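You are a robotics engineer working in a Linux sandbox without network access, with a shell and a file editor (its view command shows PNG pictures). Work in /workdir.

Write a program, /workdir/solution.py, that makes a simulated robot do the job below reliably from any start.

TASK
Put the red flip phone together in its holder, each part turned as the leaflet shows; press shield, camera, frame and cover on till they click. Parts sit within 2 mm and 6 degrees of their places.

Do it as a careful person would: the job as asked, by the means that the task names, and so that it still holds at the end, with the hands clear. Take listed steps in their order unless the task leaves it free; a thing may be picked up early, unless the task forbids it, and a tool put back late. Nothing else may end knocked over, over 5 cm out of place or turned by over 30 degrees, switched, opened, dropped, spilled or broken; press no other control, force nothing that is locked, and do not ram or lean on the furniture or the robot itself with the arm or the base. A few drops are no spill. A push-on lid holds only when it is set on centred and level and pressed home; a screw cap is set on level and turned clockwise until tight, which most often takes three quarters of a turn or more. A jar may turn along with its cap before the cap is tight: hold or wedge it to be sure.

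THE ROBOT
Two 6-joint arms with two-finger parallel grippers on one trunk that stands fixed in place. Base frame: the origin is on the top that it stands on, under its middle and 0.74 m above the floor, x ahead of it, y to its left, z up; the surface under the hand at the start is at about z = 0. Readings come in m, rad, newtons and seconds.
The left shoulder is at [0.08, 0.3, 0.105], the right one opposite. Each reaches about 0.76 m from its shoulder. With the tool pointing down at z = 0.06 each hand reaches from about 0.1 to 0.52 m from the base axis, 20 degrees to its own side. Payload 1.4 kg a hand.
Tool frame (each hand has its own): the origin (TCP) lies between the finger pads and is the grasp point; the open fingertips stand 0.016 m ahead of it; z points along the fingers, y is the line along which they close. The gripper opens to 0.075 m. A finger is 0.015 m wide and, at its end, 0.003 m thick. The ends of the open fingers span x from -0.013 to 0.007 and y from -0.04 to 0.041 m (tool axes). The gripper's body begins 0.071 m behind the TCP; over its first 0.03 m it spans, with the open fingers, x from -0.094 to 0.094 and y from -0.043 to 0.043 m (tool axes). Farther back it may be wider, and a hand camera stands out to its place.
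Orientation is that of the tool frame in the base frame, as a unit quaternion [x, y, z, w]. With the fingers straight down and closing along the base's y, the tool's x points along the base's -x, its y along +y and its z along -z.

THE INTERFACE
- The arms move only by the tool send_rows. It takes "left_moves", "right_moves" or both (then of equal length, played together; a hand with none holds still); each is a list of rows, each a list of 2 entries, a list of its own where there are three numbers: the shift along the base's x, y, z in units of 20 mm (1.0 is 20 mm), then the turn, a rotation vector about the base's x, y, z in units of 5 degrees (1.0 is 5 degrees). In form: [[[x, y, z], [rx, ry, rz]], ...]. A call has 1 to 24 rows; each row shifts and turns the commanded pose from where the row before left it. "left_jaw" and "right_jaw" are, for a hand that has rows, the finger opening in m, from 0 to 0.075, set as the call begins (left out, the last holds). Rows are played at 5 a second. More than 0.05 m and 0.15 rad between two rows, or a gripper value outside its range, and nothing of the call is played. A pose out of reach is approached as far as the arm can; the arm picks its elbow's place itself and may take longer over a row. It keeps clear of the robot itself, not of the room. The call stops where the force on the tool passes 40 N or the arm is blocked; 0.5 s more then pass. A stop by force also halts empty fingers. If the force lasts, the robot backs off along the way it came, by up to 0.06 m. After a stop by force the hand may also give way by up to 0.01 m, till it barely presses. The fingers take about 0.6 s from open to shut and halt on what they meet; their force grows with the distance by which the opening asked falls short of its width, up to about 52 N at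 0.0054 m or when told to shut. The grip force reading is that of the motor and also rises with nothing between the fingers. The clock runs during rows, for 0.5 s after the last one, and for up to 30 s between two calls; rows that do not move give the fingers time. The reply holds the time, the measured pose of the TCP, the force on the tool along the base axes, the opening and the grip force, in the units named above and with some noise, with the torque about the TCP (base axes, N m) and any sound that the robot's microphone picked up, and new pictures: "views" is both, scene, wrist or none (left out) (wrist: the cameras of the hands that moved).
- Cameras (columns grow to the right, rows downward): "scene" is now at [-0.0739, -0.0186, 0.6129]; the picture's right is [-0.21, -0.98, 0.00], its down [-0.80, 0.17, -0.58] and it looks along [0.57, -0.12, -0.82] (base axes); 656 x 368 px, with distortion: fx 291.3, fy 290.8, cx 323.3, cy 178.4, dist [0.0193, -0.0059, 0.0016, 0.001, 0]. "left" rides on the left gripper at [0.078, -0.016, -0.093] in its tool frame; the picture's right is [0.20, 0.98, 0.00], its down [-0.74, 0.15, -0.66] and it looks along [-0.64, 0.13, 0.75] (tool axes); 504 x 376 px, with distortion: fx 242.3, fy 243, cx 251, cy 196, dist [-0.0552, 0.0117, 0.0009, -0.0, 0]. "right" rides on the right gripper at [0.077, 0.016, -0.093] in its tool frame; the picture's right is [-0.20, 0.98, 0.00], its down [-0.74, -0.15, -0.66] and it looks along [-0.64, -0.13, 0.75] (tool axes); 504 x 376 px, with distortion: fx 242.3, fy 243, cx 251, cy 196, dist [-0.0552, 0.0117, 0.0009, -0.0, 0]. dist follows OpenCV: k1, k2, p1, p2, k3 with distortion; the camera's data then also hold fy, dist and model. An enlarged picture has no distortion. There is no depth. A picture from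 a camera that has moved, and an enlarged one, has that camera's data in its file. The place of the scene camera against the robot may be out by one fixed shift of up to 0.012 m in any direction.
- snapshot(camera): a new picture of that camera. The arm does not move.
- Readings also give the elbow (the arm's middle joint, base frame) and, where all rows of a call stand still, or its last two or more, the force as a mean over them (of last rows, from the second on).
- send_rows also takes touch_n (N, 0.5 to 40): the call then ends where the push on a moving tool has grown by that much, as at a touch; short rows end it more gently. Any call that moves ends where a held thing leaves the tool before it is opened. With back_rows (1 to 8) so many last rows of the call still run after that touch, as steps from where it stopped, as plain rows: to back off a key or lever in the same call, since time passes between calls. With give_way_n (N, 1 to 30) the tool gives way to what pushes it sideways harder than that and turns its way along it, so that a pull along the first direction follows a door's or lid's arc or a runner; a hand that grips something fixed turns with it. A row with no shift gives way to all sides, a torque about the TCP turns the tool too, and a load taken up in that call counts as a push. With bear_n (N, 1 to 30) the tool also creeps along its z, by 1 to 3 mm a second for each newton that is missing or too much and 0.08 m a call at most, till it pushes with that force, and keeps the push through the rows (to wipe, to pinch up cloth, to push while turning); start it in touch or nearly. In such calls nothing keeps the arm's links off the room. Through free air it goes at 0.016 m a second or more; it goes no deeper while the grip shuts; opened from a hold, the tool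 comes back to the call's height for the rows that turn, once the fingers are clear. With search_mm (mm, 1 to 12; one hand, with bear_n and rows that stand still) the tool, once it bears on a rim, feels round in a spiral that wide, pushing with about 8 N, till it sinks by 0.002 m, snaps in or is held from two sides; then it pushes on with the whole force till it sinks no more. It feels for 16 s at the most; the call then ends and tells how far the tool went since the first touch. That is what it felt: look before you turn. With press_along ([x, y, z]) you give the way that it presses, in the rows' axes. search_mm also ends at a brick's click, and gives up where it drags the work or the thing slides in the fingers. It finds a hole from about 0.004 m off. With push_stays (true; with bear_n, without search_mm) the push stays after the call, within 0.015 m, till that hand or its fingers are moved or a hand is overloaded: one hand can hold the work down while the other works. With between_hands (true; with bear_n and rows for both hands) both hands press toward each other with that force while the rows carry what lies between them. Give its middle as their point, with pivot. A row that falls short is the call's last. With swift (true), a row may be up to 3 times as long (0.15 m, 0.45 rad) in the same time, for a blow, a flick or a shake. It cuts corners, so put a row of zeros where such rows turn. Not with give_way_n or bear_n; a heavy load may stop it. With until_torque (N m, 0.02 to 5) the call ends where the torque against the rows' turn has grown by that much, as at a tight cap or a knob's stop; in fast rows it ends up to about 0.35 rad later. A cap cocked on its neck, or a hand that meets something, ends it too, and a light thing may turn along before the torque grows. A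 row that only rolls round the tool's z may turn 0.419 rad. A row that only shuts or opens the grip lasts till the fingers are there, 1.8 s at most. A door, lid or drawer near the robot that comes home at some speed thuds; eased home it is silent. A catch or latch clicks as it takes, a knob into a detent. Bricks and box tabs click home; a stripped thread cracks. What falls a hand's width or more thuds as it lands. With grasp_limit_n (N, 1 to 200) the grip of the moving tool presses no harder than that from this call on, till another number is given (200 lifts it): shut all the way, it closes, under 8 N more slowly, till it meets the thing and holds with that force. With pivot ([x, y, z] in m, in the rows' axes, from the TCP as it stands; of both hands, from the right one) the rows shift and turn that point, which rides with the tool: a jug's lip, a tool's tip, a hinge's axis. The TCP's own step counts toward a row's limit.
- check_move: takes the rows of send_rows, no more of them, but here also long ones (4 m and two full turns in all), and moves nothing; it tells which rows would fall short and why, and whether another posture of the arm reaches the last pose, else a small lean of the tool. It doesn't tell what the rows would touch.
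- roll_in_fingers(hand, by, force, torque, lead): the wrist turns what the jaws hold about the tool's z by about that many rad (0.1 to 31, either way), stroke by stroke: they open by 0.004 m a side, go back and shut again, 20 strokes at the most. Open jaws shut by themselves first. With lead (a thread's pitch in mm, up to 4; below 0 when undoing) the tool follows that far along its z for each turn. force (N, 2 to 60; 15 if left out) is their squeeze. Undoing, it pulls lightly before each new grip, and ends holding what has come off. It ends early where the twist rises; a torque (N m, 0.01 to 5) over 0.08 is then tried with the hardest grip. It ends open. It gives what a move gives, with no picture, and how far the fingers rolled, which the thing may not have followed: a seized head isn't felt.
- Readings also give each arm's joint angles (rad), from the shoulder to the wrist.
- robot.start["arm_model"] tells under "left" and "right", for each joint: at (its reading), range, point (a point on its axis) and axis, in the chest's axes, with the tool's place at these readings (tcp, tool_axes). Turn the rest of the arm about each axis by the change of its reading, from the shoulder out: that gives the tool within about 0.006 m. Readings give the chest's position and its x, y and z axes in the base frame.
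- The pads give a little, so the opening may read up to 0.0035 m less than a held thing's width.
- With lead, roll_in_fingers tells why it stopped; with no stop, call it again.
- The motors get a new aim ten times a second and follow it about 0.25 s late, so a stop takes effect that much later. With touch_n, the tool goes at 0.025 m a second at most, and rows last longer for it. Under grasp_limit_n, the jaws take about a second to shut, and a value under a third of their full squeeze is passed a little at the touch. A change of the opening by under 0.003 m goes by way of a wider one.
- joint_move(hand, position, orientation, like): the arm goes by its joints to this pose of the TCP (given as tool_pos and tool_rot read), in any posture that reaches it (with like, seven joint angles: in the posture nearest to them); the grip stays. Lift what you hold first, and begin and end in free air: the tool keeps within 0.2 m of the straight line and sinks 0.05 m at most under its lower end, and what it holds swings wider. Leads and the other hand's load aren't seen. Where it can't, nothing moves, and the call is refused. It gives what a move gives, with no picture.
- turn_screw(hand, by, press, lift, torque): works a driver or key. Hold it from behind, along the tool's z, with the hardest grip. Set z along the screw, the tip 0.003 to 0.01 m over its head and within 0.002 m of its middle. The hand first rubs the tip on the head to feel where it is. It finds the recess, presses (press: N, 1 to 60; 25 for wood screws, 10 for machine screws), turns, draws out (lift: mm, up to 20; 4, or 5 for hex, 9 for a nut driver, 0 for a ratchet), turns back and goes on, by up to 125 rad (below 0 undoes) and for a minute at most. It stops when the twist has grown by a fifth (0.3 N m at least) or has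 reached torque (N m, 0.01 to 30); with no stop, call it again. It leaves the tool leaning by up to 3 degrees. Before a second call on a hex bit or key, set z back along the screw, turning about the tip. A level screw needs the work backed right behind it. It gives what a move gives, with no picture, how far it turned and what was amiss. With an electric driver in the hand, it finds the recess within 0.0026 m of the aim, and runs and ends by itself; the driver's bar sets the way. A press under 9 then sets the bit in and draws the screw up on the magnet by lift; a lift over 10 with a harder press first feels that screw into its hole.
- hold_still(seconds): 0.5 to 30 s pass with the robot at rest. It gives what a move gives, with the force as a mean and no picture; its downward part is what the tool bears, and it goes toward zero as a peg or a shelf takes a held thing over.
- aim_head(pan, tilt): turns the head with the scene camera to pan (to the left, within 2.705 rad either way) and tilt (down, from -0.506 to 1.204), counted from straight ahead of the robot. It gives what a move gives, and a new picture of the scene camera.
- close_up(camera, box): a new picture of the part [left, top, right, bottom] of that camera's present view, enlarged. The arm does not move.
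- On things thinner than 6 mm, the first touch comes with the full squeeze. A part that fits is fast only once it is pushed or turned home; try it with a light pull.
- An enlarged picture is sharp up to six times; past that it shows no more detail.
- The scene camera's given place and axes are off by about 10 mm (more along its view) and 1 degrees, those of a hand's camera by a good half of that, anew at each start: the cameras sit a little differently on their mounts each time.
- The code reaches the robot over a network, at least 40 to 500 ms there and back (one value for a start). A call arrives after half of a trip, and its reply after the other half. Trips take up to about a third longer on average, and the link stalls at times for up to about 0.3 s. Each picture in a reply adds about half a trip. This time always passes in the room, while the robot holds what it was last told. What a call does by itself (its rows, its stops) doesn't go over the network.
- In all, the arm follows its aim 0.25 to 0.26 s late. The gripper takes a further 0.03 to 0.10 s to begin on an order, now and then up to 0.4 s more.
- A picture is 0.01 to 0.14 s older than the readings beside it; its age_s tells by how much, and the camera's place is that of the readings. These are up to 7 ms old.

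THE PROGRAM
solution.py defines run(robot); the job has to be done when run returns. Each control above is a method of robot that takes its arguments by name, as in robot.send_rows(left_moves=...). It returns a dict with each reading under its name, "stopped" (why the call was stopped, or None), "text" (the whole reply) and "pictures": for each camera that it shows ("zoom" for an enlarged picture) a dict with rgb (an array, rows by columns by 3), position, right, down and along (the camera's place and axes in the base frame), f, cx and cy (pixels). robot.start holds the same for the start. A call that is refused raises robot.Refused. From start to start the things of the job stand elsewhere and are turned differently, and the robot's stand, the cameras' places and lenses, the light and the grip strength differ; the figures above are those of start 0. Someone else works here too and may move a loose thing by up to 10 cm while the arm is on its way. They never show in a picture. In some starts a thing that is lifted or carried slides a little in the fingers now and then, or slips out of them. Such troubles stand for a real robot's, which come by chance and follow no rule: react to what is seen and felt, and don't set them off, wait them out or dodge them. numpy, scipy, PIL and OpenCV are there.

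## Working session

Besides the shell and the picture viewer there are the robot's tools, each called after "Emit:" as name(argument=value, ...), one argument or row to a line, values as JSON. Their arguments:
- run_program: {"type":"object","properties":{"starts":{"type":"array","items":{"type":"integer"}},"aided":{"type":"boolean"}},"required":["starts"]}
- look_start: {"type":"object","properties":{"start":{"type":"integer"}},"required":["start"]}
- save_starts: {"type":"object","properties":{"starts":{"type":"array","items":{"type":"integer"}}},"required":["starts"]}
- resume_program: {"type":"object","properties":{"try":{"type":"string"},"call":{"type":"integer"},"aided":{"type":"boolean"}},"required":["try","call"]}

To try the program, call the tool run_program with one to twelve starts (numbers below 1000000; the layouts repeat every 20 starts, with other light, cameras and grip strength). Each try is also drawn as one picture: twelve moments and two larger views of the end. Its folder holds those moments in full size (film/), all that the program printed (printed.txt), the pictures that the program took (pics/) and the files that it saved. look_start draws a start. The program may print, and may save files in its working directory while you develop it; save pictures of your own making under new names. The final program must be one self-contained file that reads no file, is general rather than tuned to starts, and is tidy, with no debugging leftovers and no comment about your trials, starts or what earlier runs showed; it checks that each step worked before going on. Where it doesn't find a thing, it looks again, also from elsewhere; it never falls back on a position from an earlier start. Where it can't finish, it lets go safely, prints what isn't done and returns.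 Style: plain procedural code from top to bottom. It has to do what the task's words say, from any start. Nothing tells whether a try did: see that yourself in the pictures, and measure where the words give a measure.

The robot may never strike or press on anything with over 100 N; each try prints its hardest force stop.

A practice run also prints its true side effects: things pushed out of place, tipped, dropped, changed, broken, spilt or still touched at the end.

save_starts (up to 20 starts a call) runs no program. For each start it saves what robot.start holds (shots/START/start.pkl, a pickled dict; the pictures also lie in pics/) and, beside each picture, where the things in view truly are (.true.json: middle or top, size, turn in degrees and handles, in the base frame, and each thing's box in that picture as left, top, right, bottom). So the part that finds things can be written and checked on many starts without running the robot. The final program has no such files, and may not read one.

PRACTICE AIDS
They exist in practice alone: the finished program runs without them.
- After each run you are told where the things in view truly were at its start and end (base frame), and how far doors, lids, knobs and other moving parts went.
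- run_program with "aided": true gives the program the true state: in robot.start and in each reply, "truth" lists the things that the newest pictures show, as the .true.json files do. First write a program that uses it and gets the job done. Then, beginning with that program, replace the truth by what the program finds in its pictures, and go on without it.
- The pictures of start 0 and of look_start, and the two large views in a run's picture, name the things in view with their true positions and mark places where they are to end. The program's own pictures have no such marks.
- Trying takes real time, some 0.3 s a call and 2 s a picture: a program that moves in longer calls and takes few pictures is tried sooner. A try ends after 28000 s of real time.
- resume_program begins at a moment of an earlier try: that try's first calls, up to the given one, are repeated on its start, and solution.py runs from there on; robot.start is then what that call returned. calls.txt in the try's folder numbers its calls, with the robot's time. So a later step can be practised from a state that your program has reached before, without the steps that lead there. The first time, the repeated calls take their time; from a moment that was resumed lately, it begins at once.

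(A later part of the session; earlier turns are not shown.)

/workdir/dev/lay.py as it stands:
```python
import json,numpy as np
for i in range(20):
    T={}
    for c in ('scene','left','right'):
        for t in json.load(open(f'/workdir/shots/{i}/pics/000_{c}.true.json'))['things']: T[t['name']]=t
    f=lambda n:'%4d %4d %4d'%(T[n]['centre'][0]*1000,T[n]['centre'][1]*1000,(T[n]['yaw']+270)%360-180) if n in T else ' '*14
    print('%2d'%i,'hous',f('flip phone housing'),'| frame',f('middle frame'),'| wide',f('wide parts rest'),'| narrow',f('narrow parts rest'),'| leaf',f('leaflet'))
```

```bash
cd /workdir && cat src/30_models.py src/40_vision.py
```

```text
def holder_shape():
    bracket = np.vstack([
        wall((58.5, 15.45), (58.5, 31.5), 10, 16.9, DARK), wall((58.5, 31.5), (42.4, 31.5), 10, 16.9, DARK),
        wall((42.4, 31.5), (42.4, 28.5), 10, 16.9, DARK), wall((55.5, 15.45), (58.5, 15.45), 10, 16.9, DARK),
        line((42.4, 26.5), (52.5, 26.5), 10, DARK, NEAR, 1), line((53.5, 25.5), (53.5, 15.45), 10, DARK, NEAR, 1)])
    return make_thing((117, 63, 22), [
        mirrored(mirrored(bracket, 0), 1),
        wall((-58.45, 7.9), (-58.45, -7.9), 10, 17.1, YELLOW),
        mirrored(wall((-55.45, 7.9), (-58.45, 7.9), 10, 17.1, YELLOW), 1),
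        outline(rectangle(0, 0, 136, 84, 5.8), 8.9, (0.7, 0, -0.7), step=6)],
        [solid for x in (-1, 1) for y in (-1, 1)
         for solid in (box(50.45 * x, 29 * y, 16.1, 5, 16.9), box(56 * x, 23.5 * y, 5, 16, 16.9))])


def housing_shape():
    dull, bright = (-1, 0, 0), (1, 0, 0)
    pocket, inner, outer = rectangle(-14, 0, 67, 43), rectangle(0, 0, 101.1, 47, 2), rectangle(0, 0, 103.5, 49.65, 2)
    body = rectangle(0, 0, 106, 52, 4)
    sides = np.vstack([block(body, 7.1, 11.6, RED), outline(body, 0, BLACK, NEAR)])
    return make_thing((106, 52, 13), [
        sides[(sides[:, 0] > -50) | (np.abs(sides[:, 1]) > 11) | (sides[:, 9] == FAR)],
        *[outline(rectangle(-41.55 + 11.01 * i, 13.13 * j, 9.29, 11.32), 10, dull, step=2.5)
          for i in range(4) for j in (-1, 0, 1)],
        outline(rectangle(8.05, 0, 17.92, 37.56), 10, dull), outline(rectangle(44.1, 0, 5.17, 14.16), 11.58, (0, 1, 0)),
        outline(pocket, 11.5, dull, FAR, 3), outline(pocket, 10, bright, FAR, 3),
        outline(inner, 12.95, dull, FAR, 3), outline(inner, 11.5, bright, FAR, 3),
        outline(outer, 12.95, bright, NEAR, 3), outline(outer, 11.4, dull, NEAR, 3)],
        [box(0, 0, 106, 52, 10), box(56, 0, 6, 30, 13), box(-51.15, 0, 1.2, 49, 12.95), box(51.15, 0, 1.2, 49, 12.95),
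         box(0, -24.15, 103, 1.3, 12.95), box(0, 24.15, 103, 1.3, 12.95)])


def mat_shape():
    return make_thing((66, 42, 3.7), [
        outline(rectangle(0, 0, 65.75, 41.85, 1), 3.55, (0, 0, 1), FAR),
        *[circle(-27.42 + 11.02 * i, 13.19 * j, 2.1, 3.7, DARK) for i in range(4) for j in (-1, 0, 1)],
        circle(22, 0, 8.29, 3.7, DARK, count=32), circle(22, 0, 3.41, 3.7, LIGHT),
        mirrored(outline(rectangle(22.18, 15.45, 7.77, 6.23), 3.7, DARK), 1)], [box(0, 0, 65.7, 41.8, 3.55)])


def board_shape():
    plate = rectangle(-6, 0, 11.7, 29.5)
    return make_thing((100, 46, 3), [
        outline(rectangle(0, 0, 100, 46, 2), 1, BLUE), block(rectangle(-31, 0, 28.4, 17.95), 1, 3.1, WARM),
        outline(plate, 2.9, WARM, FAR), outline(plate, 1, (0.5, 0, -0.8), NEAR),
        block(rectangle(22, 6, 16, 20), 1, 2.4, BLACK), outline(rectangle(40, -13, 14.5, 14.5), 3, (1, 0, 0))],
        [box(0, 0, 100, 46, 1)])


def shield_shape():
    return make_thing((19, 23, 3), [
        block(rectangle(0, 0, 18.9, 22.6), 0, 3, YELLOW, 0.8),
        *[circle(5.23 * i, 7.2 * j, 0.6, 3, DARK, count=8) for i in (-1, 1) for j in (-1, 0, 1)]],
        [box(0, 0, 18.8, 22.5, 3)])


def camera_shape():
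    return make_thing((11, 11, 6), [
        block(rectangle(0, 0, 11, 11), 0, 4.58, DARK, 0.6),
        circle(0, 0, 2.4, 6.1, LIGHT, count=24), circle(0, 0, 1.55, 6.1, DARK, count=16)], [box(0, 0, 11, 11, 4.58)])


def sim_shape():
    card = np.array([[12.5, 7.5], [-12.5, 7.5], [-12.5, -7.5], [9.4, -7.5], [12.5, -4.4]])
    return make_thing((25, 15, 0.8), [
        outline(card, 0.8, LIGHT, step=1), outline(rectangle(-8.31, 0, 6.87, 13.9), 0.8, GREEN, step=0.7)])


def frame_shape():
    window = (0, 0.3, 0.8)
    return make_thing((106, 52, 9), [
        block(rectangle(0, 0, 106, 52, 3.5), 0, 6.7, BLACK), outline(rectangle(14.05, 0, 9.15, 30.3), 9.2, LIGHT),
        *[mirrored(circle(x, 21.1, 1.31, 9.2, WARM), 1) for x in (14.03, -47.16)],
        block(rectangle(-20.6, 0, 51.7, 34.9), 9, 2.3, window), block(rectangle(39.9, -12.7, 13.5, 13.5), 9, 4.9, window),
        circle(35.1, 9.6, 10.5, 9, DARK, FAR, 32), circle(35.1, 9.6, 10.5, 4.9, LIGHT, FAR, 32)],
        [box(0, -21.8, 106, 8.4, 6.7), box(0, 21.8, 106, 8.4, 6.7), box(-49.8, 0, 6.4, 52, 6.7),
         box(50, 0, 6, 52, 6.7), box(15, 0, 19, 49, 9)])


def ringer_shape():
    return make_thing((20, 20, 4), [
        circle(0, 0, 8.16, 4, DARK, count=48), circle(0, 0, 3.64, 4, (1, 0, -1), count=32),
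        circle(0, 0, 10, 3.7, DARK, FAR, 24)], [box(0, 0, 15, 15, 3.7)])


def battery_shape():
    return make_thing((50, 34, 5.7), [
        block(rectangle(0, 0, 50, 34, 1), 0.47, 5.48, (0.8, -0.1, -0.8)),
        outline(rectangle(21.6, 0, 5.27, 32.56), 5.7, (0, 0, 1))], [box(0, 0, 50, 34, 5.48)])


def cover_shape():
    return make_thing((106, 52, 4), [
        outline(rectangle(0, 0, 106, 52, 3.8), 3.6, RED), circle(40.13, -12.96, 3.84, 4, (-1, 0.6, 0.3), NEAR, 24),
        *[outline(rectangle(35.17 + 2.54 * k, 9.61, 1.02, (14, 13.1, 8.1)[abs(k)]), 4, (-1, 0, 0))
          for k in range(-2, 3)]], [box(0, 0, 106, 52, 3.6)])


def rest_shape(length, width):
    return make_thing((length, width, 13), [outline(rectangle(0, 0, length, width, 5.6), 3.45, WARM, step=2)])


SHAPES = {"holder": holder_shape(), "wide rest": rest_shape(120, 222), "narrow rest": rest_shape(60, 240),
          "housing": housing_shape(), "key mat": mat_shape(), "board": board_shape(), "shield": shield_shape(),
          "camera": camera_shape(), "sim": sim_shape(), "frame": frame_shape(), "ringer": ringer_shape(),
          "battery": battery_shape(), "cover": cover_shape()}

# Where along its rest a part is laid out.
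RESTS = {"wide rest": {"cover": 84.2, "board": 0, "key mat": -80},
         "narrow rest": {"shield": 104.4, "camera": 56.5, "sim": 11.3, "ringer": -39, "battery": -98.4}}
REST_HEIGHT = 13


def fingertip_shape():
    """The left fingertip's outline as its camera sees it: x toward the tip, y out from the pad."""
    tone = (-0.2, -0.4, -0.6)
    corners = [(-0.11, 1.15), (0, 1.5), (-0.04, 2), (-0.19, 2.45), (-0.6, 2.95), (-1.1, 3.22), (-3, 3.8)]
    edges = np.vstack([line(a, b, 0, tone, step=0.15) for a, b in zip(corners, corners[1:])])
    edges[:, 2] = np.interp(edges[:, 0], [-3, -1.1, -0.6], [3.13, 0.39, 0])
    return np.vstack([edges, line((-0.48, 0.2), (-0.48, 0.75), 0, tone, step=0.15),
                      line((-3, 0), (-0.7, 0), 0, tone, step=0.25)])


# Sections through a finger in the hand's axes: height, x from, x to, thickness.
FINGER = [(1.7, -5.8, 6, 3.2), (41, -15, 14, 7), (82, -24, 32, 21)]


# ---------------------------------------------------------------- finding things in pictures


def as_view(picture):
    """An enlarged (undistorted) picture, ready for measuring."""
    camera = np.eye(4)
    axes = np.array([picture["right"], picture["down"], picture["along"]]).T
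    camera[:3, :3] = Rotation.from_matrix(axes).as_matrix()
    camera[:3, 3] = np.array(picture["position"]) * 1000
    image = picture["rgb"].astype(np.float32)
    return {"image": cv2.GaussianBlur(image, (0, 0), 0.7), "camera": camera, "f": picture["f"],
            "centre": np.array([picture["cx"], picture["cy"]]), "hidden": np.zeros(image.shape[:2], np.uint8)}


def pixels(view, points):
    """Pixels of points that are given in the camera's axes."""
    return view["f"] * points[..., :2] / np.maximum(points[..., 2:], 1.0) + view["centre"]


def sample(image, uv):
    uv = uv.astype(np.float32)
    return cv2.remap(image, uv[..., 0], uv[..., 1], cv2.INTER_LINEAR, borderMode=cv2.BORDER_REPLICATE)


def hide(view, points, margin):
    """Marks what lies behind a convex body (corners in the camera's axes) as not to be measured."""
    hull = cv2.convexHull(np.clip(pixels(view, points), -9000, 9000).astype(np.int32))
    cv2.fillConvexPoly(view["hidden"], hull, 1)
    cv2.polylines(view["hidden"], [hull], True, 1, int(2 * margin * view["f"] / points[:, 2].max()) + 3)


def behind_boxes(points, eye, boxes):
    """Which points are hidden from the eye by a box (x0, y0, z0, x1, y1, z1)."""
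    ray = (eye - points + 1e-9)[:, None]
    a, b = (boxes[:, :3] - points[:, None]) / ray, (boxes[:, 3:] - points[:, None]) / ray
    enter, leave = np.minimum(a, b).max(2), np.maximum(a, b).min(2)
    return (leave > np.maximum(enter, 0) + 1e-3).any(1)


def facing(thing, eye):
    edges = thing["edges"]
    ray = eye - edges[:, :3]
    toward = np.sum(ray * edges[:, 3:6], 1) / np.linalg.norm(ray, axis=1)
    edges = edges[toward * edges[:, 9] >= 0]
    return edges[~behind_boxes(edges[:, :3], eye, thing["boxes"])]


def visible(view, thing, T):
    """The edge points of a thing at pose T that a view shows."""
    M = inv(view["camera"]) @ T
    edges = facing(thing, inv(M)[:3, 3])
    uv = np.round(pixels(view, apply(M, edges[:, :3]))).astype(int)
    rows, columns = view["hidden"].shape
    inside = (uv >= 4).all(1) & (uv[:, 0] < columns - 4) & (uv[:, 1] < rows - 4)
    return edges[inside][view["hidden"][uv[inside, 1], uv[inside, 0]] == 0]


def match_edges(view, edges, T, reach):
    """Seeks each edge point across its edge. Gives pixel, normal, whether found and pixels per mm."""
    M = inv(view["camera"]) @ T
    points = apply(M, edges[:, :3])
    uv = pixels(view, points)
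    along = pixels(view, points + 0.1 * np.cross([0, 0, 1], edges[:, 3:6]) @ M[:3, :3].T) - uv
    normal = along[:, ::-1] * [-1, 1] / np.linalg.norm(along, axis=1, keepdims=True)
    scale = view["f"] / points[:, 2]
    radius = np.maximum(reach * scale, 2.5)
    steps = np.arange(-int(radius.max()) - 3, int(radius.max()) + 4)
    strip = uv[:, None] + steps[None, :, None] * normal[:, None]
    beside = (normal[:, ::-1] * [-1, 1])[:, None]
    colours = sum(sample(view["image"], strip + k * beside) for k in (-1.2, 0, 1.2)) / 3
    tone = np.einsum("nsc,nc->ns", colours, edges[:, 6:9])
    slope = (tone[:, :-2] - tone[:, 2:]) / 2
    before, here, after = slope[:, :-2], slope[:, 1:-1], slope[:, 2:]
    away = steps[None, 2:-2] / radius[:, None]
    peak = (here >= before) & (here > after) & (here > 1.6) & (np.abs(away) <= 1)
    best = np.argmax(np.where(peak, here * np.exp(-away ** 2), 0), 1)
    at = np.arange(len(edges)), best
    bend = np.minimum(before[at] - 2 * here[at] + after[at], -1e-6)
    offset = steps[2:-2][best] + np.clip(0.5 * (before[at] - after[at]) / bend, -0.5, 0.5)
    return uv + offset[:, None] * normal, normal, peak[at], scale


def edge_errors(view, edges, T, found, normal):
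    """Distances in pixels from the found edges, and their slopes by a twist of the thing."""
    M = inv(view["camera"]) @ T
    points = apply(M, edges[:, :3])
    error = np.sum((found - pixels(view, points)) * normal, 1)
    slope = np.c_[normal, -np.sum(normal * points[:, :2], 1) / points[:, 2]] * view["f"] / points[:, 2:]
    slope = slope @ M[:3, :3]
    return error, np.c_[slope, np.cross(edges[:, :3], slope)]


def slid(edges, slides):
    """Edge points with each layer of a pile slid by its own small (x, y, turn)."""
    x, y, turn = np.vstack([np.zeros(3), slides])[edges[:, 10].astype(int)].T
    return np.c_[edges[:, 0] + x - turn * edges[:, 1], edges[:, 1] + y + turn * edges[:, 0], edges[:, 2:]]


def fit(views, thing, guess, deviation, reach=2.0):
    """Fits a thing's pose to the edges in the views, from a guess with the given deviation.

    Gives the pose, the share of its visible edge points that agree, and how far its layers have slid.
    """
    T, share, slides = guess, 0.0, np.zeros((thing["layers"], 3))
    prior = np.diag(1 / np.r_[deviation, np.tile([0.08, 0.08, 0.002], len(slides))] ** 2)
    for reach in [r for r in (6, 4, 3, 2, 1.4, 1, 0.7, 0.5, 0.35, 0.3) if r <= reach]:
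        shown = [(view, visible(view, thing, T)) for view in views]
        matches = [(view, edges, *match_edges(view, slid(edges, slides), T, reach)) for view, edges in shown if len(edges)]
        if sum(len(m[1]) for m in matches) < 12:
            return T, 0.0, slides
        layer = np.concatenate([m[1][:, 10:11] for m in matches])
        found = np.concatenate([m[4] for m in matches])
        scale = np.concatenate([m[5] for m in matches])
        limit = np.maximum(reach * scale, 1.6)
        noise = np.hypot(0.5, 0.12 * scale) * max(1.0, reach / 0.5)
        for narrow in (1.5, 1.0, 0.7, 0.7):
            parts = [edge_errors(view, slid(edges, slides), T, uv, normal) for view, edges, uv, normal, _, _ in matches]
            error, slope = np.concatenate([p[0] for p in parts]), np.vstack([p[1] for p in parts])
            slope = np.hstack([slope] + [slope[:, [0, 1, 5]] * (layer == k + 1) for k in range(len(slides))])
            weight = found * np.maximum(1 - (error / (narrow * limit)) ** 2, 0) ** 2 / noise ** 2
            pull = slope.T @ (weight * error) - prior @ np.r_[to_twist(inv(guess) @ T), slides.ravel()]
            change = np.linalg.solve(slope.T @ (slope * weight[:, None]) + prior, pull)
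            T, slides = T @ from_twist(change[:6]), slides + change[6:].reshape(-1, 3)
        share = np.mean(found & (np.abs(error) < np.maximum(0.2 * scale, 1.0)))
    return T, share, slides


def search(view, thing, guess, reach, turns, cell, count=1):
    """Slides and turns a thing in its own plane around a guess. Gives the best (score, pose) pairs."""
    M = inv(view["camera"]) @ guess
    eye = inv(M)[:3, 3]
    height = np.median(thing["edges"][:, 2])
    border = int(np.linalg.norm(thing["edges"][:, :2], axis=1).max() / cell) + int(20 / cell)
    nx, ny = (np.broadcast_to(reach, 2) / cell).astype(int)
    xs, ys = np.arange(-nx - border, nx + border + 1) * cell, np.arange(-ny - border, ny + border + 1) * cell
    uv = pixels(view, apply(M, np.stack(np.broadcast_arrays(xs[:, None], ys[None], height), -1)))
    blur = max(0.4 * cell * view["f"] / np.linalg.norm(eye), 0.3)
    top = cv2.GaussianBlur(sample(cv2.GaussianBlur(view["image"], (0, 0), blur), uv), (0, 0), 0.7)
    rows, columns = view["hidden"].shape
    shown = (uv > 0).all(2) & (uv[..., 0] < columns) & (uv[..., 1] < rows) & (sample(view["hidden"], uv) == 0)
    slopes, answers = {}, {}

    def answer(tone, direction):
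        if tone not in slopes:
            gx, gy = np.gradient(top @ np.float32(tone))
            size = np.hypot(gx, gy) + 1e-3
            slopes[tone] = gx / size, gy / size, size ** 2 / (size ** 2 + 9)
        if (tone, direction) not in answers:
            gx, gy, strength = slopes[tone]
            agree = -(gx * float(np.cos(direction * np.pi / 12)) + gy * float(np.sin(direction * np.pi / 12)))
            answers[tone, direction] = np.where(shown, 50 * strength * np.maximum(agree, 0) ** 4, 12).astype(np.int16)
        return answers[tone, direction]

    best = np.zeros((2 * nx + 1, 2 * ny + 1))
    best_turn = np.zeros_like(best)
    for turn in turns:
        edges = moved(facing(thing, apply(pose(yaw=-turn), eye)), pose(yaw=turn))
        edges = edges[np.linspace(0, len(edges) - 1, min(len(edges), 160)).astype(int)]
        flat = eye[:2] + (edges[:, :2] - eye[:2]) * (height - eye[2]) / (edges[:, 2:3] - eye[2])
        cells = np.clip(np.round(flat / cell).astype(int) + border, 0, 2 * border)
        directions = np.round(np.arctan2(edges[:, 4], edges[:, 3]) * 12 / np.pi).astype(int) % 24
        total = np.zeros(best.shape, np.int16)
        for (i, j), tone, direction in zip(cells, edges[:, 6:9], directions):
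            total += answer(tuple(tone), direction)[i:i + 2 * nx + 1, j:j + 2 * ny + 1]
        score = total / (50 * len(edges))
        best_turn[score > best] = turn
        best = np.maximum(best, score)
    results, gap = [], int(2.5 / cell) + 2
    for _ in range(count):
        i, j = np.unravel_index(np.argmax(best), best.shape)
        results.append((best[i, j], guess @ pose((i - nx) * cell, (j - ny) * cell, 0, best_turn[i, j])))
        best[max(i - gap, 0):i + gap + 1, max(j - gap, 0):j + gap + 1] = 0
    return results
```

```bash
cd /workdir && cat src/50_arm.py src/60_look.py
```

```text
# ---------------------------------------------------------------- moving an arm
# Hand axes: origin between the fingertips, x away from the camera, y along the jaws, z up the fingers.

TIPS = pose(-3, 0, 16, pitch=180)
JOINTS = [0, 1, 3, 4, 5, 6]
STILL = np.zeros(6)


class Mishap(Exception):
    """A step has not worked and has to be begun anew."""


def make_arm(robot, name):
    model = robot.start["arm_model"][name]
    chest = np.array(robot.start["chest position"])
    tool = pose(*1000 * (chest + model["tcp"]))
    tool[:3, :3] = Rotation.from_matrix(np.transpose(model["tool_axes"])).as_matrix()
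    axes = np.array(model["axis"])[JOINTS]
    arm = {"robot": robot, "name": name, "side": 1 if name == "left" else -1, "lens": robot.start["pictures"][name],
           "points": 1000 * (chest + np.array(model["point"])[JOINTS]), "at": np.array(model["at"])[JOINTS],
           "axes": axes / np.linalg.norm(axes, axis=1, keepdims=True), "range": np.array(model["range"])[JOINTS],
           "home": tool @ TIPS, "skew": np.eye(3)}
    take_readings(arm, robot.start)
    arm["eye"] = inv(arm["hand"]) @ as_view(arm["lens"])["camera"]
    return arm


def take_readings(arm, reply):
    """The hand's pose is the one read, turned by the skew that the pictures have shown."""
    name = arm["name"]
    tool = pose(*1000 * np.array(reply[name + "_tool_pos"]))
    tool[:3, :3] = Rotation.from_quat(reply[name + "_tool_rot"]).as_matrix()
    arm["hand"] = turned(tool @ TIPS, arm["skew"])
    arm["opening"] = 1000 * reply[name + "_grip_width"]
    arm["force"] = np.array(reply[name + "_ft_force"])


def forward(arm, angles):
    """The hand's pose at these joint angles, and its slopes by them."""
    T, points, axes = np.eye(4), [], []
    for point, axis, angle in zip(arm["points"], arm["axes"], angles - arm["at"]):
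        points.append(apply(T, point))
        axes.append(T[:3, :3] @ axis)
        joint = from_twist(np.r_[0, 0, 0, axis * angle])
        joint[:3, 3] = point - apply(joint, point)
        T = T @ joint
    T = turned(T @ arm["home"], arm["skew"])
    return T, np.c_[np.cross(axes, T[:3, 3] - points), axes].T


def bearing(arm, T):
    x, y = T[:2, 3] - arm["points"][0, :2]
    return np.degrees(np.arctan2(y, x))


def joints_for(arm, goal):
    """Joint angles for a hand pose, and by how many degrees they keep clear of their limits."""
    swing = bearing(arm, goal)
    angles = np.radians([-arm["side"] * swing, 25, 80, 70, 90, -arm["side"] * wrap(swing - yaw_of(goal))])
    for _ in range(30):
        T, slopes = forward(arm, angles)
        change = np.linalg.lstsq(slopes, step_between(T, goal), rcond=None)[0]
        angles = angles + change / max(1.0, np.abs(change).max() / 0.4)
        if np.abs(change).max() < 1e-4:
            return angles, np.degrees(np.minimum(angles - arm["range"][:, 0], arm["range"][:, 1] - angles).min())
    return angles, -90.0


def within_reach(arm, goal):
    """The pose with the fingers leaned outward just enough for the wrist."""
    across = pose(yaw=bearing(arm, goal))[:3, 1]
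    for lean in range(0, 46, 3):
        leaned = turned(goal, Rotation.from_rotvec(-np.radians(lean) * across).as_matrix())
        if joints_for(arm, leaned)[1] > 3:
            return leaned
    raise Mishap("a place is out of reach")


def send(arm, steps, opening=None, **options):
    """Plays steps of the fingertips (shift and rotation vector, base axes), one a row."""
    rows, hand = [], arm["hand"]
    for step in steps:
        after = shifted(turned(hand, Rotation.from_rotvec(step[3:]).as_matrix()), step[:3])
        row = step_between(*[turned(T, arm["skew"].T) @ inv(TIPS) for T in (hand, after)])
        rows.append([(row[:3] / 20).round(6).tolist(), (np.degrees(row[3:]) / 5).round(6).tolist()])
        hand = after
    if opening is not None:
        options[arm["name"] + "_jaw"] = float(np.clip(opening, 0, 75)) / 1000
    for first in range(0, len(rows), 24):
        reply = arm["robot"].send_rows(**{arm["name"] + "_moves": rows[first:first + 24]}, **options)
        take_readings(arm, reply)
        if reply["stopped"] or "out of reach" in reply["text"]:
            raise Mishap(reply["stopped"] or "the arm fell short")
    return reply


def straight(step, pace=20):
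    """A step cut into rows of at most so many mm."""
    count = int(max(np.linalg.norm(step[:3]) / pace, np.linalg.norm(step[3:]) / 0.1)) + 1
    return [np.asarray(step, float) / count] * count


def upward(height):
    return np.array([0, 0, height, 0, 0, 0], float)


def travel(arm, goal, **options):
    """Swings the hand to a pose in free air, turning the wrist the way its range allows."""
    goal = within_reach(arm, goal)
    for _ in range(3):
        start, end = joints_for(arm, arm["hand"])[0], joints_for(arm, goal)[0]
        path = [forward(arm, angles)[0] for angles in np.linspace(start, end, int(np.abs(end - start).max() / 0.09) + 2)]
        for T, height in zip(path, np.linspace(arm["hand"][2, 3], goal[2, 3], len(path))):
            T[2, 3] = height
        send(arm, [row for A, B in zip(path, path[1:]) for row in straight(step_between(A, B), 45)] + [STILL], **options)
        left = step_between(arm["hand"], goal)
        if np.linalg.norm(left[:3]) < 12 and np.linalg.norm(left[3:]) < 0.1:
            return
    raise Mishap("the arm did not get to its goal")


def settle(arm, step):
    """Makes a step by way of a point 14 mm over its end, so that every joint's slack lies the same way."""
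    rock = np.r_[0, 0, 0, apply(pose(yaw=bearing(arm, arm["hand"])), [0.035, 0, -0.03])]
    lift = np.clip(step[2] + 14, 0, 11)
    return send(arm, [upward(lift), *straight(step + upward(14 - lift) + rock), STILL, -rock, STILL,
                      *map(upward, (-6, -3.5, -1.5, -1, -1, -1))])


# ---------------------------------------------------------------- looking


def close_up(robot, camera, lens, directions):
    """An enlarged view that takes in these directions (x/z and y/z in the camera's axes)."""
    square = np.minimum(np.sum(directions ** 2, 1, keepdims=True), 2)
    uv = lens["f"] * directions * (1 + lens["dist"][0] * square + lens["dist"][1] * square ** 2)
    size = np.array(lens["rgb"].shape[1::-1])
    low = np.clip(uv.min(0) + [lens["cx"], lens["cy"]], 0, size - 40)
    high = np.clip(uv.max(0) + [lens["cx"], lens["cy"]], low + 40, size)
    return as_view(robot.close_up(camera=camera, box=[int(v) for v in (*low, *high)])["pictures"]["zoom"])


def photograph(arm, points, margin):
    """A hand camera's view of these points and of a margin round them."""
    camera = arm["hand"] @ arm["eye"]
    points = apply(inv(camera), points)
    points = np.vstack([points + [x, y, 0] for x in (-margin, margin) for y in (-margin, margin)])
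    view = close_up(arm["robot"], arm["name"], arm["lens"], points[:, :2] / np.maximum(points[:, 2:], 1))
    return dict(view, camera=camera)


def look(arm, thing, guess, margin):
    """A hand camera's view of a thing, with the fingers masked."""
    view = photograph(arm, apply(guess, thing["corners"]), margin)
    for side in (1, -1):
        for sections in zip(FINGER, FINGER[1:]):
            hull = [[x, side * (arm["opening"] / 2 + y), z]
                    for z, x0, x1, thickness in sections for x in (x0, x1) for y in (0, thickness)]
            hide(view, apply(inv(arm["eye"]), hull), 0.5)
    return view


def level(arm, T):
    """Takes a thing just seen as level, which corrects the hand's skew. Gives the thing's new pose."""
    righting = Rotation.from_rotvec(np.cross(T[:3, 2], [0, 0, 1])).as_matrix()
    relative = inv(arm["hand"]) @ T
    arm["skew"], arm["hand"] = righting @ arm["skew"], turned(arm["hand"], righting)
    return arm["hand"] @ relative


def parking(arm, x=270, y=360, yaw=0):
    return pose(x, arm["side"] * y, 115, arm["side"] * yaw)


def find_fingertips(arm):
    """Measures where the camera truly sits against the open fingertips."""
    nominal = pose(-5.8, 0, 1.7, pitch=-35) @ pose(yaw=180)
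    edges = mirrored(moved(fingertip_shape(), pose(y=37.5)), 1)
    for x, yaw in ((250, -80), (220, -50), (300, -100), (300, 0), (220, 40), (350, -60)):
        travel(arm, parking(arm, x, 300, yaw), opening=75)
        views, tips = [], []
        for side in (1, -1):
            tip = make_thing((0, 0, 0), [moved(edges[side * edges[:, 1] > 0], pose(y=-37.5 * side))])
            guess = arm["hand"] @ nominal @ pose(y=37.5 * side)
            views.append(photograph(arm, [guess[:3, 3]], 16))
            tips.append(search(views[-1], tip, guess, 14, [0], 0.25)[0][1][:3, 3])
        eye = views[0]["camera"][:3, 3]
        guess = arm["hand"] @ nominal
        shift = eye + (np.mean(tips, 0) - eye) * 75 / np.linalg.norm(tips[0] - tips[1]) - guess[:3, 3]
        T, share, _ = fit(views, make_thing((0, 0, 0), [edges]), shifted(guess, shift), spread(3, 3, 0.05, 1), 1)
        if share > 0.7 and np.linalg.norm(shift) < 25:
            arm["eye"] = nominal @ inv(T) @ views[0]["camera"]
            return
    raise Mishap(f"the {arm['name']} camera does not find its fingertips")


def survey(robot):
    """One sharp view of the whole work place, stitched from enlarged pictures of the scene camera."""
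    lens = robot.aim_head(pan=0.0, tilt=1.0)["pictures"]["scene"]
    whole = dict(as_view(lens), image=np.zeros((720, 1900, 3), np.float32), hidden=np.zeros((720, 1900), np.uint8),
                 f=1100.0, centre=np.array([950.0, 290.0]))
    for left in (0, 633, 1266):
        for top in (0, 358):
            corners = np.array([[left + u, top + v] for u in (-3, 637) for v in (-3, 365)])
            tile = close_up(robot, "scene", lens, (corners - whole["centre"]) / whole["f"])
            scale = whole["f"] / tile["f"]
            warp = np.c_[scale * np.eye(2), whole["centre"] - scale * tile["centre"]]
            cv2.warpAffine(tile["image"], warp, (1900, 720), whole["image"], cv2.INTER_LINEAR, cv2.BORDER_TRANSPARENT)
    return whole


def spot(view, thing, height):
    """The likeliest (score, pose) pairs for a thing in the survey, the best first."""
    longest = max(thing["size"])
    cell = np.clip(longest / 45, 0.9, 3)
    turns = np.arange(0, 360, np.clip(round(300 / longest), 2, 10))
    found = [hit for y in (-375, -225, -75, 75, 225, 375)
             for hit in search(view, thing, pose(300, y, height), (240, 78), turns, cell)]
    closer = [turn + half for turn in (-3, -1.5, 0, 1.5, 3) for half in (0, 180)]
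    return sorted((search(view, thing, T, 6, closer, max(cell / 2, 0.7))[0] for _, T in found), key=lambda hit: -hit[0])


def laden(rest, parts):
    return piled(SHAPES[rest], [(SHAPES[name], pose(0, RESTS[rest][name], REST_HEIGHT)) for name in parts])


def without(view, thing, T):
    """The view with a thing at pose T masked."""
    view = dict(view, hidden=view["hidden"].copy())
    hide(view, apply(inv(view["camera"]) @ T, thing["corners"]), 0.6)
    return view


def sight(view, thing, guess, turns):
    """Fits a thing whose pose is only roughly known."""
    cell = np.clip(max(thing["size"]) / 60, 0.6, 1.8)
    hits = [search(view, thing, shifted(guess, (0, 0, z)), 45, turns, cell)[0] for z in (-21, -14, -7, 0, 7, 14)]
    return max((fit([view], thing, T, spread(10, 10, 4, 5), 3.5 * cell) for _, T in hits), key=lambda result: result[1])


def track(view, thing, guess, deviation):
    """Fits a thing whose pose is known to a few mm."""
    cell = np.clip(max(thing["size"]) / 80, 0.4, 1.2)
    found = search(view, thing, guess, 10, [-2, 0, 2], cell)[0][1]
    starts = (guess, 2), (found, 2), (found, 5)
    return max((fit([view], thing, T, deviation, reach * cell) for T, reach in starts), key=lambda result: result[1])
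```

```bash
cd /workdir && cat src/70_work.py dev/rec.py dev/e9.py
```

```text
# ---------------------------------------------------------------- the job
# In the leaflet's order: what a part sits on and where; where the fingertips take it (x, height over
# its underside); its squeeze in N; how far above its seat the fingertips meet a rim; whether it clicks.

PARTS = {
    "housing": dict(base="holder", seat=pose(0, 0, 10), grip=(0, 4), squeeze=25, rim=0, clicks=False),
    "key mat": dict(base="housing", seat=pose(-14, 0, 7.5), grip=(0, 1.9), squeeze=10, rim=5.5, clicks=False),
    "board": dict(base="housing", seat=pose(0, 0, 11.5), grip=(0, -0.7), squeeze=10, rim=1.5, clicks=False),
    "shield": dict(base="board", seat=pose(22, 6, 1), grip=(0, 0.8), squeeze=12, rim=-0.5, clicks=True),
    "camera": dict(base="board", seat=pose(40, -13, 1), grip=(0, 2), squeeze=12, rim=1.5, clicks=True),
    "sim": dict(base="board", seat=pose(-31, 0, 1), grip=(0, -0.7), squeeze=6, rim=2.1, clicks=False),
    "frame": dict(base="housing", seat=pose(0, 0, 11.5), grip=(2, 3), squeeze=25, rim=0, clicks=True),
    "ringer": dict(base="frame", seat=pose(35.1, 9.6, 4.9), grip=(0, 1.5), squeeze=12, rim=4.1, clicks=False),
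    "battery": dict(base="frame", seat=pose(-20.6, 0, 3), grip=(0, 2.7), squeeze=15, rim=6, clicks=False),
    "cover": dict(base="frame", seat=pose(0, 0, 6.7), grip=(0, 1), squeeze=15, rim=-2, clicks=True),
}
CARRY = 62  # height of the fingertips between places


def assembly(job):
    """The holder with the parts that are seated so far."""
    return piled(SHAPES["holder"], [(SHAPES[name], T) for name, T in job["seated"].items() if name != "holder"])


def seat_of(job, name):
    """A part's place in the holder's axes."""
    return job["seated"][PARTS[name]["base"]] @ PARTS[name]["seat"]


def at_height(T, height):
    return shifted(T, (0, 0, height - T[2, 3]))


def grasp_of(name, lean, turn=0):
    """The hand's pose in a part's axes."""
    x, z = PARTS[name]["grip"]
    return pose(x, 0, z + 2.5 * np.sin(np.radians(lean)), turn, -lean)


def within(error, tolerance):
    return (np.abs(np.r_[error[:3], np.degrees(error[3:])]) < tolerance).all()


def correct(arm, error):
    """Makes good an error; a small one only in part, as some of it is chance."""
    settle(arm, error * (1 if np.linalg.norm(error[:3]) > 2 else 0.7))


def in_hand(arm, name, view, held, deviation):
    """The pose of the held part in the hand."""
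    T, share, _ = track(view, SHAPES[name], arm["hand"] @ held, deviation)
    if share < 0.4 or abs(arm["opening"] - SHAPES[name]["size"][1]) > 4:
        raise Mishap(f"the {name} is not in the hand")
    return inv(arm["hand"]) @ T


def pick_up(arm, name, T, grasp):
    """Takes a part that the hand hovers over. Gives its pose in the hand."""
    thing = SHAPES[name]
    for height, tolerance in ((thing["size"][2] + 6, [3, 3, 6, 2, 2, 3]), (0, [1.2, 0.8, 0.5, 0.6, 1, 1])):
        for _ in range(8):
            error = step_between(arm["hand"], shifted(T @ grasp, (0, 0, height)))
            note("pick", height, error, arm)
            if within(np.r_[error[:3] @ T[:3, :3], error[3:] @ T[:3, :3]], tolerance):
                break
            correct(arm, error)
            T, share, _ = track(look(arm, thing, T, 9), thing, T, spread(5, 5, 1, 2))
            if share < 0.4:
                raise Mishap(f"the {name} is no longer where it was")
            T = level(arm, T)
    held = inv(arm["hand"]) @ T
    send(arm, [STILL] * 6, opening=0, grasp_limit_n=PARTS[name]["squeeze"])
    note("shut", arm["opening"], held, arm)
    if abs(arm["opening"] - thing["size"][1]) > 4:
        raise Mishap(f"the fingers have not shut on the {name}")
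    send(arm, straight(upward(10), 4) + straight(upward(CARRY - 10 - arm["hand"][2, 3]), 12) + [STILL])
    held = in_hand(arm, name, look(arm, thing, arm["hand"] @ held, 6), held, spread(3, 3, 3, 3))
    note("held", arm["opening"], held, arm)
    return held


def see_phone(job, arm, view, first=False):
    """Measures the holder against the hand, and the seated parts against the holder."""
    if first:
        T, share, slides = sight(view, assembly(job), arm["holder"], range(-8, 9, 2))
    else:
        T, share, slides = track(view, assembly(job), arm["holder"], spread(5, 5, 0.7, 2))
    if share < 0.4:
        raise Mishap("the holder is not in sight")
    arm["holder"] = level(arm, T)
    for name, (x, y, turn) in zip(list(job["seated"])[1:], slides):
        job["seated"][name] = pose(x, y, 0, np.degrees(turn)) @ job["seated"][name]


def set_in(job, arm, name, held):
    """Carries a part over its seat, lets it down and lets go."""
    thing, part = SHAPES[name], PARTS[name]
    small = thing["size"][0] < 30
    travel(arm, at_height(arm["holder"] @ seat_of(job, name) @ inv(held), CARRY))
    see_phone(job, arm, without(look(arm, SHAPES["holder"], arm["holder"], 30), thing, arm["hand"] @ held), True)
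    for last, tolerance in ((False, [1.5, 1.5, 4, 1, 1, 1]), (True, [0.35, 0.35, 0.7, 0.6, 0.8, 0.3])):
        for _ in range(8):
            tips = apply(inv(held), [[x, y * arm["opening"] / 2, 0] for x in (-5, 9) for y in (-1, 1)])
            height = max(part["rim"] + 1 - tips[:, 2].min(), 0.3) if last else 13
            goal = arm["holder"] @ seat_of(job, name) @ pose(z=height)
            error = step_between(arm["hand"] @ held, goal)
            note("set", height, error, arm, held)
            if within(error * np.repeat([1, thing["size"][0] / 100], 3), tolerance):
                break
            error = step_between(arm["hand"], goal @ inv(held))
            if arm["force"][2] > 5:
                error[2] = 0
            correct(arm, error)
            view = look(arm, SHAPES["holder"], arm["holder"], 6)
            held = in_hand(arm, name, view, held, spread(1, 0.05 if small else 1, 1, 1))
            see_phone(job, arm, without(view, thing, arm["hand"] @ held))
    send(arm, [STILL] * 3, opening=thing["size"][1] + 6)
    note("open", arm["opening"], job["seated"][part["base"]], arm)
    send(arm, straight(upward(20), 6))


def inspect(job, arm, name):
    """Looks at a part in the phone. Gives its pose in the axes of its seat."""
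    thing = SHAPES[name]
    send(arm, [STILL] * 2, opening=75)
    view = look(arm, SHAPES["holder"], arm["holder"], 6)
    see_phone(job, arm, without(view, thing, arm["holder"] @ seat_of(job, name)))
    seat = arm["holder"] @ seat_of(job, name)
    view = look(arm, thing, seat, 9) if thing["size"][0] < 30 else dict(view, camera=arm["hand"] @ arm["eye"])
    T, share, _ = track(view, thing, seat, spread(5, 5, 4, 4))
    note("result", share, inv(seat) @ T, arm)
    return inv(seat) @ T


def press(job, arm, name, lies):
    """Presses a part home with the fingertips."""
    thing = SHAPES[name]
    big = thing["size"][0] > 50
    for x in (0, -35, 35) if big else (0,):
        send(arm, [STILL] * 2, opening=40 if big else 1)
        for height in (7, 3):
            goal = within_reach(arm, arm["holder"] @ lies @ pose(x, 0, thing["size"][2] + height + 15, 0, -2))
            settle(arm, step_between(arm["hand"], shifted(goal, (0, 0, -15)) @ pose(x=3)))
            see_phone(job, arm, without(look(arm, SHAPES["holder"], arm["holder"], 6), thing, arm["holder"] @ lies))
        for k in range(5):
            reply = send(arm, straight(upward(-5), 2))
            note("press", k, inv(arm["holder"] @ lies) @ arm["hand"], arm)
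            if "click" in reply["text"] or arm["force"][2] > 28:
                break
        send(arm, straight(upward(20 + 5 * k), 6) + [STILL])
        if "click" in reply["text"]:
            break


def lean_for(arm, name, places, turn=0):
    """The least lean of the fingers with which an arm can hold a part at all these poses, or None."""
    for lean in range(2, 27, 2):
        hands = [T @ grasp_of(name, lean, turn) for T in places]
        if all(arm["side"] * T[1, 3] > -170 and joints_for(arm, at_height(T, 50))[1] > 8 for T in hands):
            return lean
    return None


def choose_arm(job, name, places, turn=0):
    """The arm that holds a part most easily at all these poses, and its grasp; or None."""
    choices = []
    for arm in job["arms"]:
        lean = lean_for(arm, name, places, turn)
        if lean is not None:
            choices.append((lean - arm["side"] * places[0][1, 3] / 15, arm, grasp_of(name, lean, turn)))
    return min(choices, key=lambda choice: choice[0])[1:] if choices else None


def park(arm):
    if np.linalg.norm(step_between(arm["hand"], parking(arm))[:3]) > 20:
        send(arm, straight(upward(max(CARRY + 10 - arm["hand"][2, 3], 0))))
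        travel(arm, parking(arm))


def fit_part(job, name, guess):
    thing = SHAPES[name]
    arm, grasp = choose_arm(job, name, [guess, job["holder"] @ seat_of(job, name)])
    print(arm["name"], six(grasp))
    for other in job["arms"]:
        if other is not arm:
            park(other)
    travel(arm, at_height(guess @ grasp, CARRY), opening=thing["size"][1] + 16)
    T, share, _ = sight(look(arm, thing, guess, 35), thing, guess, [0] if name == "ringer" else range(-9, 10, 3))
    if share < 0.45:
        raise Mishap(f"the {name} is not where it was")
    held = pick_up(arm, name, level(arm, T), grasp)
    set_in(job, arm, name, held)
    off = inspect(job, arm, name)
    if PARTS[name]["clicks"]:
        press(job, arm, name, seat_of(job, name) @ off)
        off = inspect(job, arm, name)
    job["seated"][name] = seat_of(job, name) @ pose(off[0, 3], off[1, 3], 0, yaw_of(off))
    send(arm, straight(upward(max(CARRY - arm["hand"][2, 3], 0))))




# ======== development only
import pickle, time, traceback
np.set_printoptions(precision=2,suppress=True,linewidth=200)
LOG=[]; TAG=['']; FITS=[]; NZ=[0]
class Rec:
    def __init__(s,r): s.r=r; s.start=r.start; s.Refused=r.Refused; s.last=r.start; s.truth={t['name']:t for t in r.start.get('truth',[])}
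    def __getattr__(s,name):
        def f(**k):
            r=getattr(s.r,name)(**k)
            if 'left_tool_pos' in r: s.last=r
            for t in r.get('truth',[]): s.truth[t['name']]=t
            d={a:b for a,b in r.items() if a!='pictures'}
            if 'zoom' in r.get('pictures',{}): r['pictures']['zoom']['n']=NZ[0]; NZ[0]+=1
            d['pictures']={c:{a:b for a,b in p.items() if a!='rgb'} for c,p in r.get('pictures',{}).items()}
            d['call']=name; d['args']=k; d['tag']=TAG[0]; LOG.append(d)
            ex=[l for l in r['text'].split('\n') if not l.startswith(('left_','right_','chest','head','clock','pictures')) and 'joints allow' not in l and 'of its own' not in l]
            if ex and name!='check_move': print('   !',len(LOG),name,ex)
            return r
        return f
_as_view=as_view
def as_view(p): return dict(_as_view(p),n=p.get('n',-1))
_fit=fit
def fit(views,thing,guess,deviation,reach=2.0):
    r=_fit(views,thing,guess,deviation,reach)
    FITS.append(dict(call=len(LOG),tag=TAG[0],views=[dict(n=v['n'],camera=v['camera'],hidden=cv2.imencode('.png',v['hidden'])[1]) for v in views],thing=thing,guess=guess,dev=deviation,reach=reach,T=r[0],share=r[1],info=r[2]))
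    return r
def six(T):
    t=to_twist(T) if np.ndim(T)==2 else T
    return '[%.2f %.2f %.2f | %.2f %.2f %.2f]'%(*t[:3],*np.degrees(t[3:]))
def save(): pickle.dump(LOG,open('log.pkl','wb')); pickle.dump(FITS,open('fits.pkl','wb'))
def note(what,v,e,arm,held=None):
    sh={}
    for f in FITS[-6:]: sh[f['call']]=max(sh.get(f['call'],0),f['share'])
    print(len(LOG),what,'%.2f'%v,six(e),'Fz%.0f'%arm['force'][2],' '.join('%.2f'%s for s in sh.values()),six(held) if held is not None else '')
LONG={'housing':'flip phone housing','key mat':'key mat','board':'circuit board','sim':'sim card','ringer':'ringer','battery':'flat battery','shield':'shield can','camera':'camera module','frame':'middle frame','cover':'battery cover'}
def tr(robot,name):
    t=robot.truth.get(LONG[name]); print('  wall %d'%(time.time()-T0),'sim',robot.last['clock'],*([t['centre'],t['yaw'],t['tilt'],t['foot_top_z']] if t else []))
T0=time.time()
def run(robot):
    robot=Rec(robot)
    try:
        w=survey(robot); th=SHAPES['holder']; H=spot(w,th,0)[0][1]
        H=search(w,dict(th,edges=th['edges'][th['edges'][:,6]==YELLOW[0]]),H,3,[0,180],0.8)[0][1]
        job=dict(holder=H,seated={'holder':np.eye(4)},arms=[make_arm(robot,n) for n in ('left','right')])
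        G={n:spot(w,SHAPES[n],0)[0][1] for n in ('housing','frame')}
        for r in RESTS:
            T=spot(w,laden(r,RESTS[r]),0)[0][1]
            G.update({n:T@pose(0,y,13) for n,y in RESTS[r].items()})
        for arm in job['arms']: find_fingertips(arm); arm['holder']=H
        for name in PARTS:
            TAG[0]=name; print('==',name)
            for k in range(3):
                try:
                    fit_part(job,name,G[name]); tr(robot,name); break
                except Mishap as m:
                    print('MISHAP',m); tr(robot,name)
                    for arm in job['arms']: send(arm,[STILL]*3,opening=max(arm['opening']+6,20)); park(arm)
                    G[name]=spot(survey(robot),SHAPES[name],8)[0][1]
            else: break
    except Exception: traceback.print_exc()
    save()
```

View /workdir/start0/pics/000_scene.png

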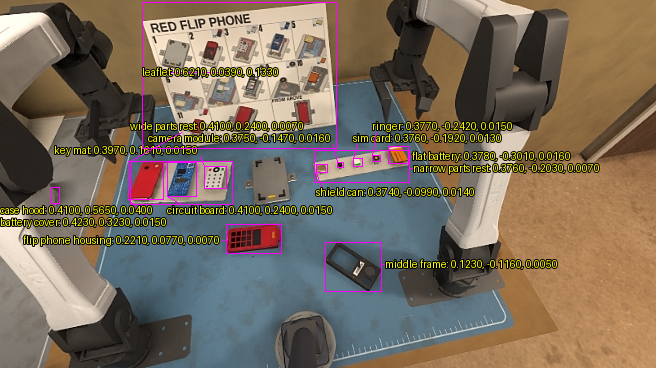

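```bash
cd /workdir/dev && python3 lay.py; cat lib.py show.py; ls ../; ls ../runs 2>/dev/null | head -30
```

```text
 0 hous  221   77  -95 | frame  123 -116 -136 | wide  410  240   -9 | narrow  376 -203    1 | leaf  621   39    1
 1 hous  225   14  120 | frame  175 -183 -148 | wide  285  250   27 | narrow  403 -161  -11 | leaf  616  -29   -2
 2 hous  188 -167  169 | frame  236 -424  156 | wide  270  161  -28 | narrow  365 -275    0 | leaf  518   -4    2
 3 hous  189  -69  169 | frame  335 -169   23 | wide  402  211  -14 | narrow  465 -225    0 | leaf  624  -23   -1
 4 hous  223   -1   99 | frame  246 -309  112 | wide  376  277   18 | narrow  433 -160  -16 | leaf  616    0   -2
 5 hous  201   73   -2 | frame  273 -260  179 | wide  364  210   -4 | narrow  402 -231    1 | leaf  568    1    1
 6 hous  146   69 -149 | frame  276  -74  -94 | wide  338  278    8 | narrow  384 -125    5 | leaf  569   59   -2
 7 hous  229   44  127 | frame  307 -210  -17 | wide  310  270    3 | narrow  446 -232   -8 | leaf  626   81   -1
 8 hous  224   -7   62 | frame  258 -230  153 | wide  269  269  -33 | narrow  405 -137  -20 | leaf  615  110    1
 9 hous  228  -77   18 | frame  249 -214  -14 | wide  332  217   26 | narrow  432 -250  -10 | leaf  617  -47    0
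10 hous  192 -162  124 | frame  393 -355 -158 | wide  262  239   27 | narrow  364 -164    7 | leaf  529   30    0
11 hous  283  -91   76 | frame  294 -299  158 | wide  285  235   22 | narrow  456 -192    7 | leaf  629   30    0
12 hous  245  123   80 | frame  252 -299   92 | wide  411  233  -10 | narrow  463 -186    1 | leaf  612   37   -1
13 hous  288 -138   20 | frame  214   41  -72 | wide  296  266    6 | narrow  425 -202    0 | leaf  622   16    1
14 hous  285  -26  -91 | frame  276 -203 -167 | wide  334  288   36 | narrow  440 -146    7 | leaf  614   68    2
15 hous  297 -131 -170 | frame  188   12   30 | wide  381  309  -11 | narrow  466 -110    1 | leaf  616  143    2
16 hous  465 -303 -176 | frame  206  -39  -69 | wide  259  287   21 | narrow  388 -115   -5 | leaf  579   80    0
17 hous  192   85   56 | frame  280  -61  -30 | wide  425  287    5 | narrow  454 -120   -2 | leaf  622   95   -1
18 hous  196  -33  123 | frame  294 -236   69 | wide  309  283   26 | narrow  413 -107    3 | leaf  569   39    0
19 hous  265 -316  166 | frame  228 -189  -86 | wide  247  169   18 | narrow  414 -267    0 | leaf  571  -58    1
import sys,glob; sys.path.insert(0,'/workdir/dev')
from data import *
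for f in sorted(glob.glob('/workdir/src/*.py')): exec(open(f).read())
np.set_printoptions(precision=2,suppress=True,linewidth=200)
def rectify(vs,T,z,L,W,s=8,grid=10):
    """image with x to the right, y up"""
    xs=np.arange(-L/2,L/2,1/s); ys=np.arange(W/2,-W/2,-1/s)
    X=np.stack(np.broadcast_arrays(xs[None],ys[:,None],z),-1); out=np.zeros(X.shape,np.uint8)
    for v in vs:
        uv=pixels(v,apply(inv(v['camera'])@T,X)); h,w=v['hidden'].shape
        ok=(uv>0).all(2)&(uv[...,0]<w-1)&(uv[...,1]<h-1)
        out[ok]=sample(v['image'],uv)[ok]
    if grid:
        for x in np.arange(-200,200,grid):
            if abs(x)<L/2: cv2.putText(out,str(x),(int((x+L/2)*s)-6,10),0,0.35,(255,255,0))
            if abs(x)<W/2: cv2.putText(out,str(x),(0,int((W/2-x)*s)+3),0,0.35,(255,255,0))
            for y in np.arange(-200,200,grid): cv2.drawMarker(out,(int(round((x+L/2)*s)),int(round((W/2-y)*s))),(0,255,0),cv2.MARKER_CROSS,5)
    return out
def overlay(v,thing,T,im=None,k=1,reach=0.4):
    if im is None:
        im=v['image'].copy(); im[v['hidden']>0]=im[v['hidden']>0]*0.8+[40,0,40]
        im=cv2.resize(im.clip(0,255).astype(np.uint8),None,fx=k,fy=k,interpolation=cv2.INTER_CUBIC)
    e=visible(v,thing,T)
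    if len(e):
        f,n,ok,sc=match_edges(v,e,T,reach); err,_=edge_errors(v,e,T,f,n)
        uv=pixels(v,apply(inv(v['camera'])@T,e[:,:3]))
        for p,o,r,s in zip(uv,ok,err,sc):
            cv2.circle(im,tuple(np.round(((p+0.5)*k-0.5)*16).astype(int).tolist()),14,(0,255,0) if o and abs(r)<max(1,0.2*s) else (255,0,255),-1,cv2.LINE_AA,4)
    return im
TRUE0={'housing':pose(221.3,80,0,-95),'mat':pose(397,161,13,-9),'board':pose(410,240,13,-9),'sim':pose(376,-192,13,1),'ringer':pose(377,-242,13,1),'battery':pose(378,-301,13,1),'shield':pose(374,-99,13,1),'camera':pose(375,-147,13,1),'frame':pose(123,-116,0,224),'cover':pose(423,323,13,-9),'holder':pose(370,30,0,0),'wide':pose(410,240,0,-9),'narrow':pose(376,-203,0,1)}
LONG={'housing':'flip phone housing','mat':'key mat','board':'circuit board','sim':'sim card','ringer':'ringer','battery':'flat battery','shield':'shield can','camera':'camera module','frame':'middle frame','cover':'battery cover','holder':'holder','wide':'wide parts rest','narrow':'narrow parts rest'}
def model_views():
    V=views(load(6)); V={k:v for k,v in V.items() if not k.startswith(('flip','holder/left'))}
    V.update({k:v for k,v in views(load(7)).items() if not k.startswith(('step','fing','own','flip phone housing/right'))})
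    return {k:[as_view(p) for p in v if 'dist' not in p] for k,v in V.items()}

def load_survey(run):
    v=pickle.load(open(run+'/survey.pkl','rb')); v['image']=cv2.imread(run+'/survey.png')[:,:,::-1].astype(np.float32); v['hidden']=np.zeros(v['image'].shape[:2],np.uint8); return v
def six(T):
    t=to_twist(T) if np.ndim(T)==2 else T
    return '[%.2f %.2f %.2f | %.2f %.2f %.2f]'%(*t[:3],*np.degrees(t[3:]))
def rundir(run): return run if '/' in str(run) else sorted(glob.glob('/workdir/runs/%s*'%(('%03d_'%int(run)) if str(run).isdigit() else run)))[0]
def fits(run):
    run=rundir(run); F=pickle.load(open(run+'/fits.pkl','rb'))
    fs=sorted(glob.glob(run+'/pics/*zoom.png'),key=lambda f:int(os.path.basename(f).split('_')[0]))
    for f in F:
        for v in f['views']: v['file']=fs[v['n']]
    return F
def fviews(f):
    out=[]
    for v in f['views']:
        j=json.load(open(v['file'][:-3]+'json')); j['rgb']=cv2.imread(v['file'])[:,:,::-1]
        out.append(dict(as_view(j),camera=v['camera'],hidden=cv2.imdecode(v['hidden'],0)))
    return out
def fshow(fl,k=1,W=1600,path='/workdir/tmp/a.png'):
    ims=[]
    for f in fl:
        for v in fviews(f):
            im=overlay(v,f['thing'],f['T'],k=k); cv2.putText(im,'%d %s %.2f'%(f['call'],f['tag'],f['share']),(3,12),0,0.45,(255,255,0)); ims.append(im)
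    sheet(ims,path,W)
def mask_fingers(v,eye,opening):
    v['hidden'][:]=0
    for side in (1, -1):
        for sections in zip(FINGER, FINGER[1:]):
            hide(v, apply(inv(eye), [[x, side * (opening / 2 + y), z] for z, x0, x1, t in sections for x in (x0, x1) for y in (0, t)]), 0.5)
from lib import *
# show.py run scale call call ...
F=fits(sys.argv[1]); best={}
for f in F:
    if f['call'] not in best or f['share']>best[f['call']]['share']: best[f['call']]=f
fshow([best[min(best,key=lambda c:abs(c-int(a)))] for a in sys.argv[3:]],k=float(sys.argv[2]))
__pycache__
build.sh
dev
mont.py
pics
runs
shots
solution.py
src
start0
tmp
002_start1
003_start0
004_start0
005_start0
006_start0
007_start0
008_start0
009_start0
010_start12
010_start7
010_start9
011_start0
011_start1
012_start10
013_start0
014_start0
015_start13
015_start9
016_start13
017_start0
017_start13
018_start13
019_start13
019_start5
019_start6
019_start9
```

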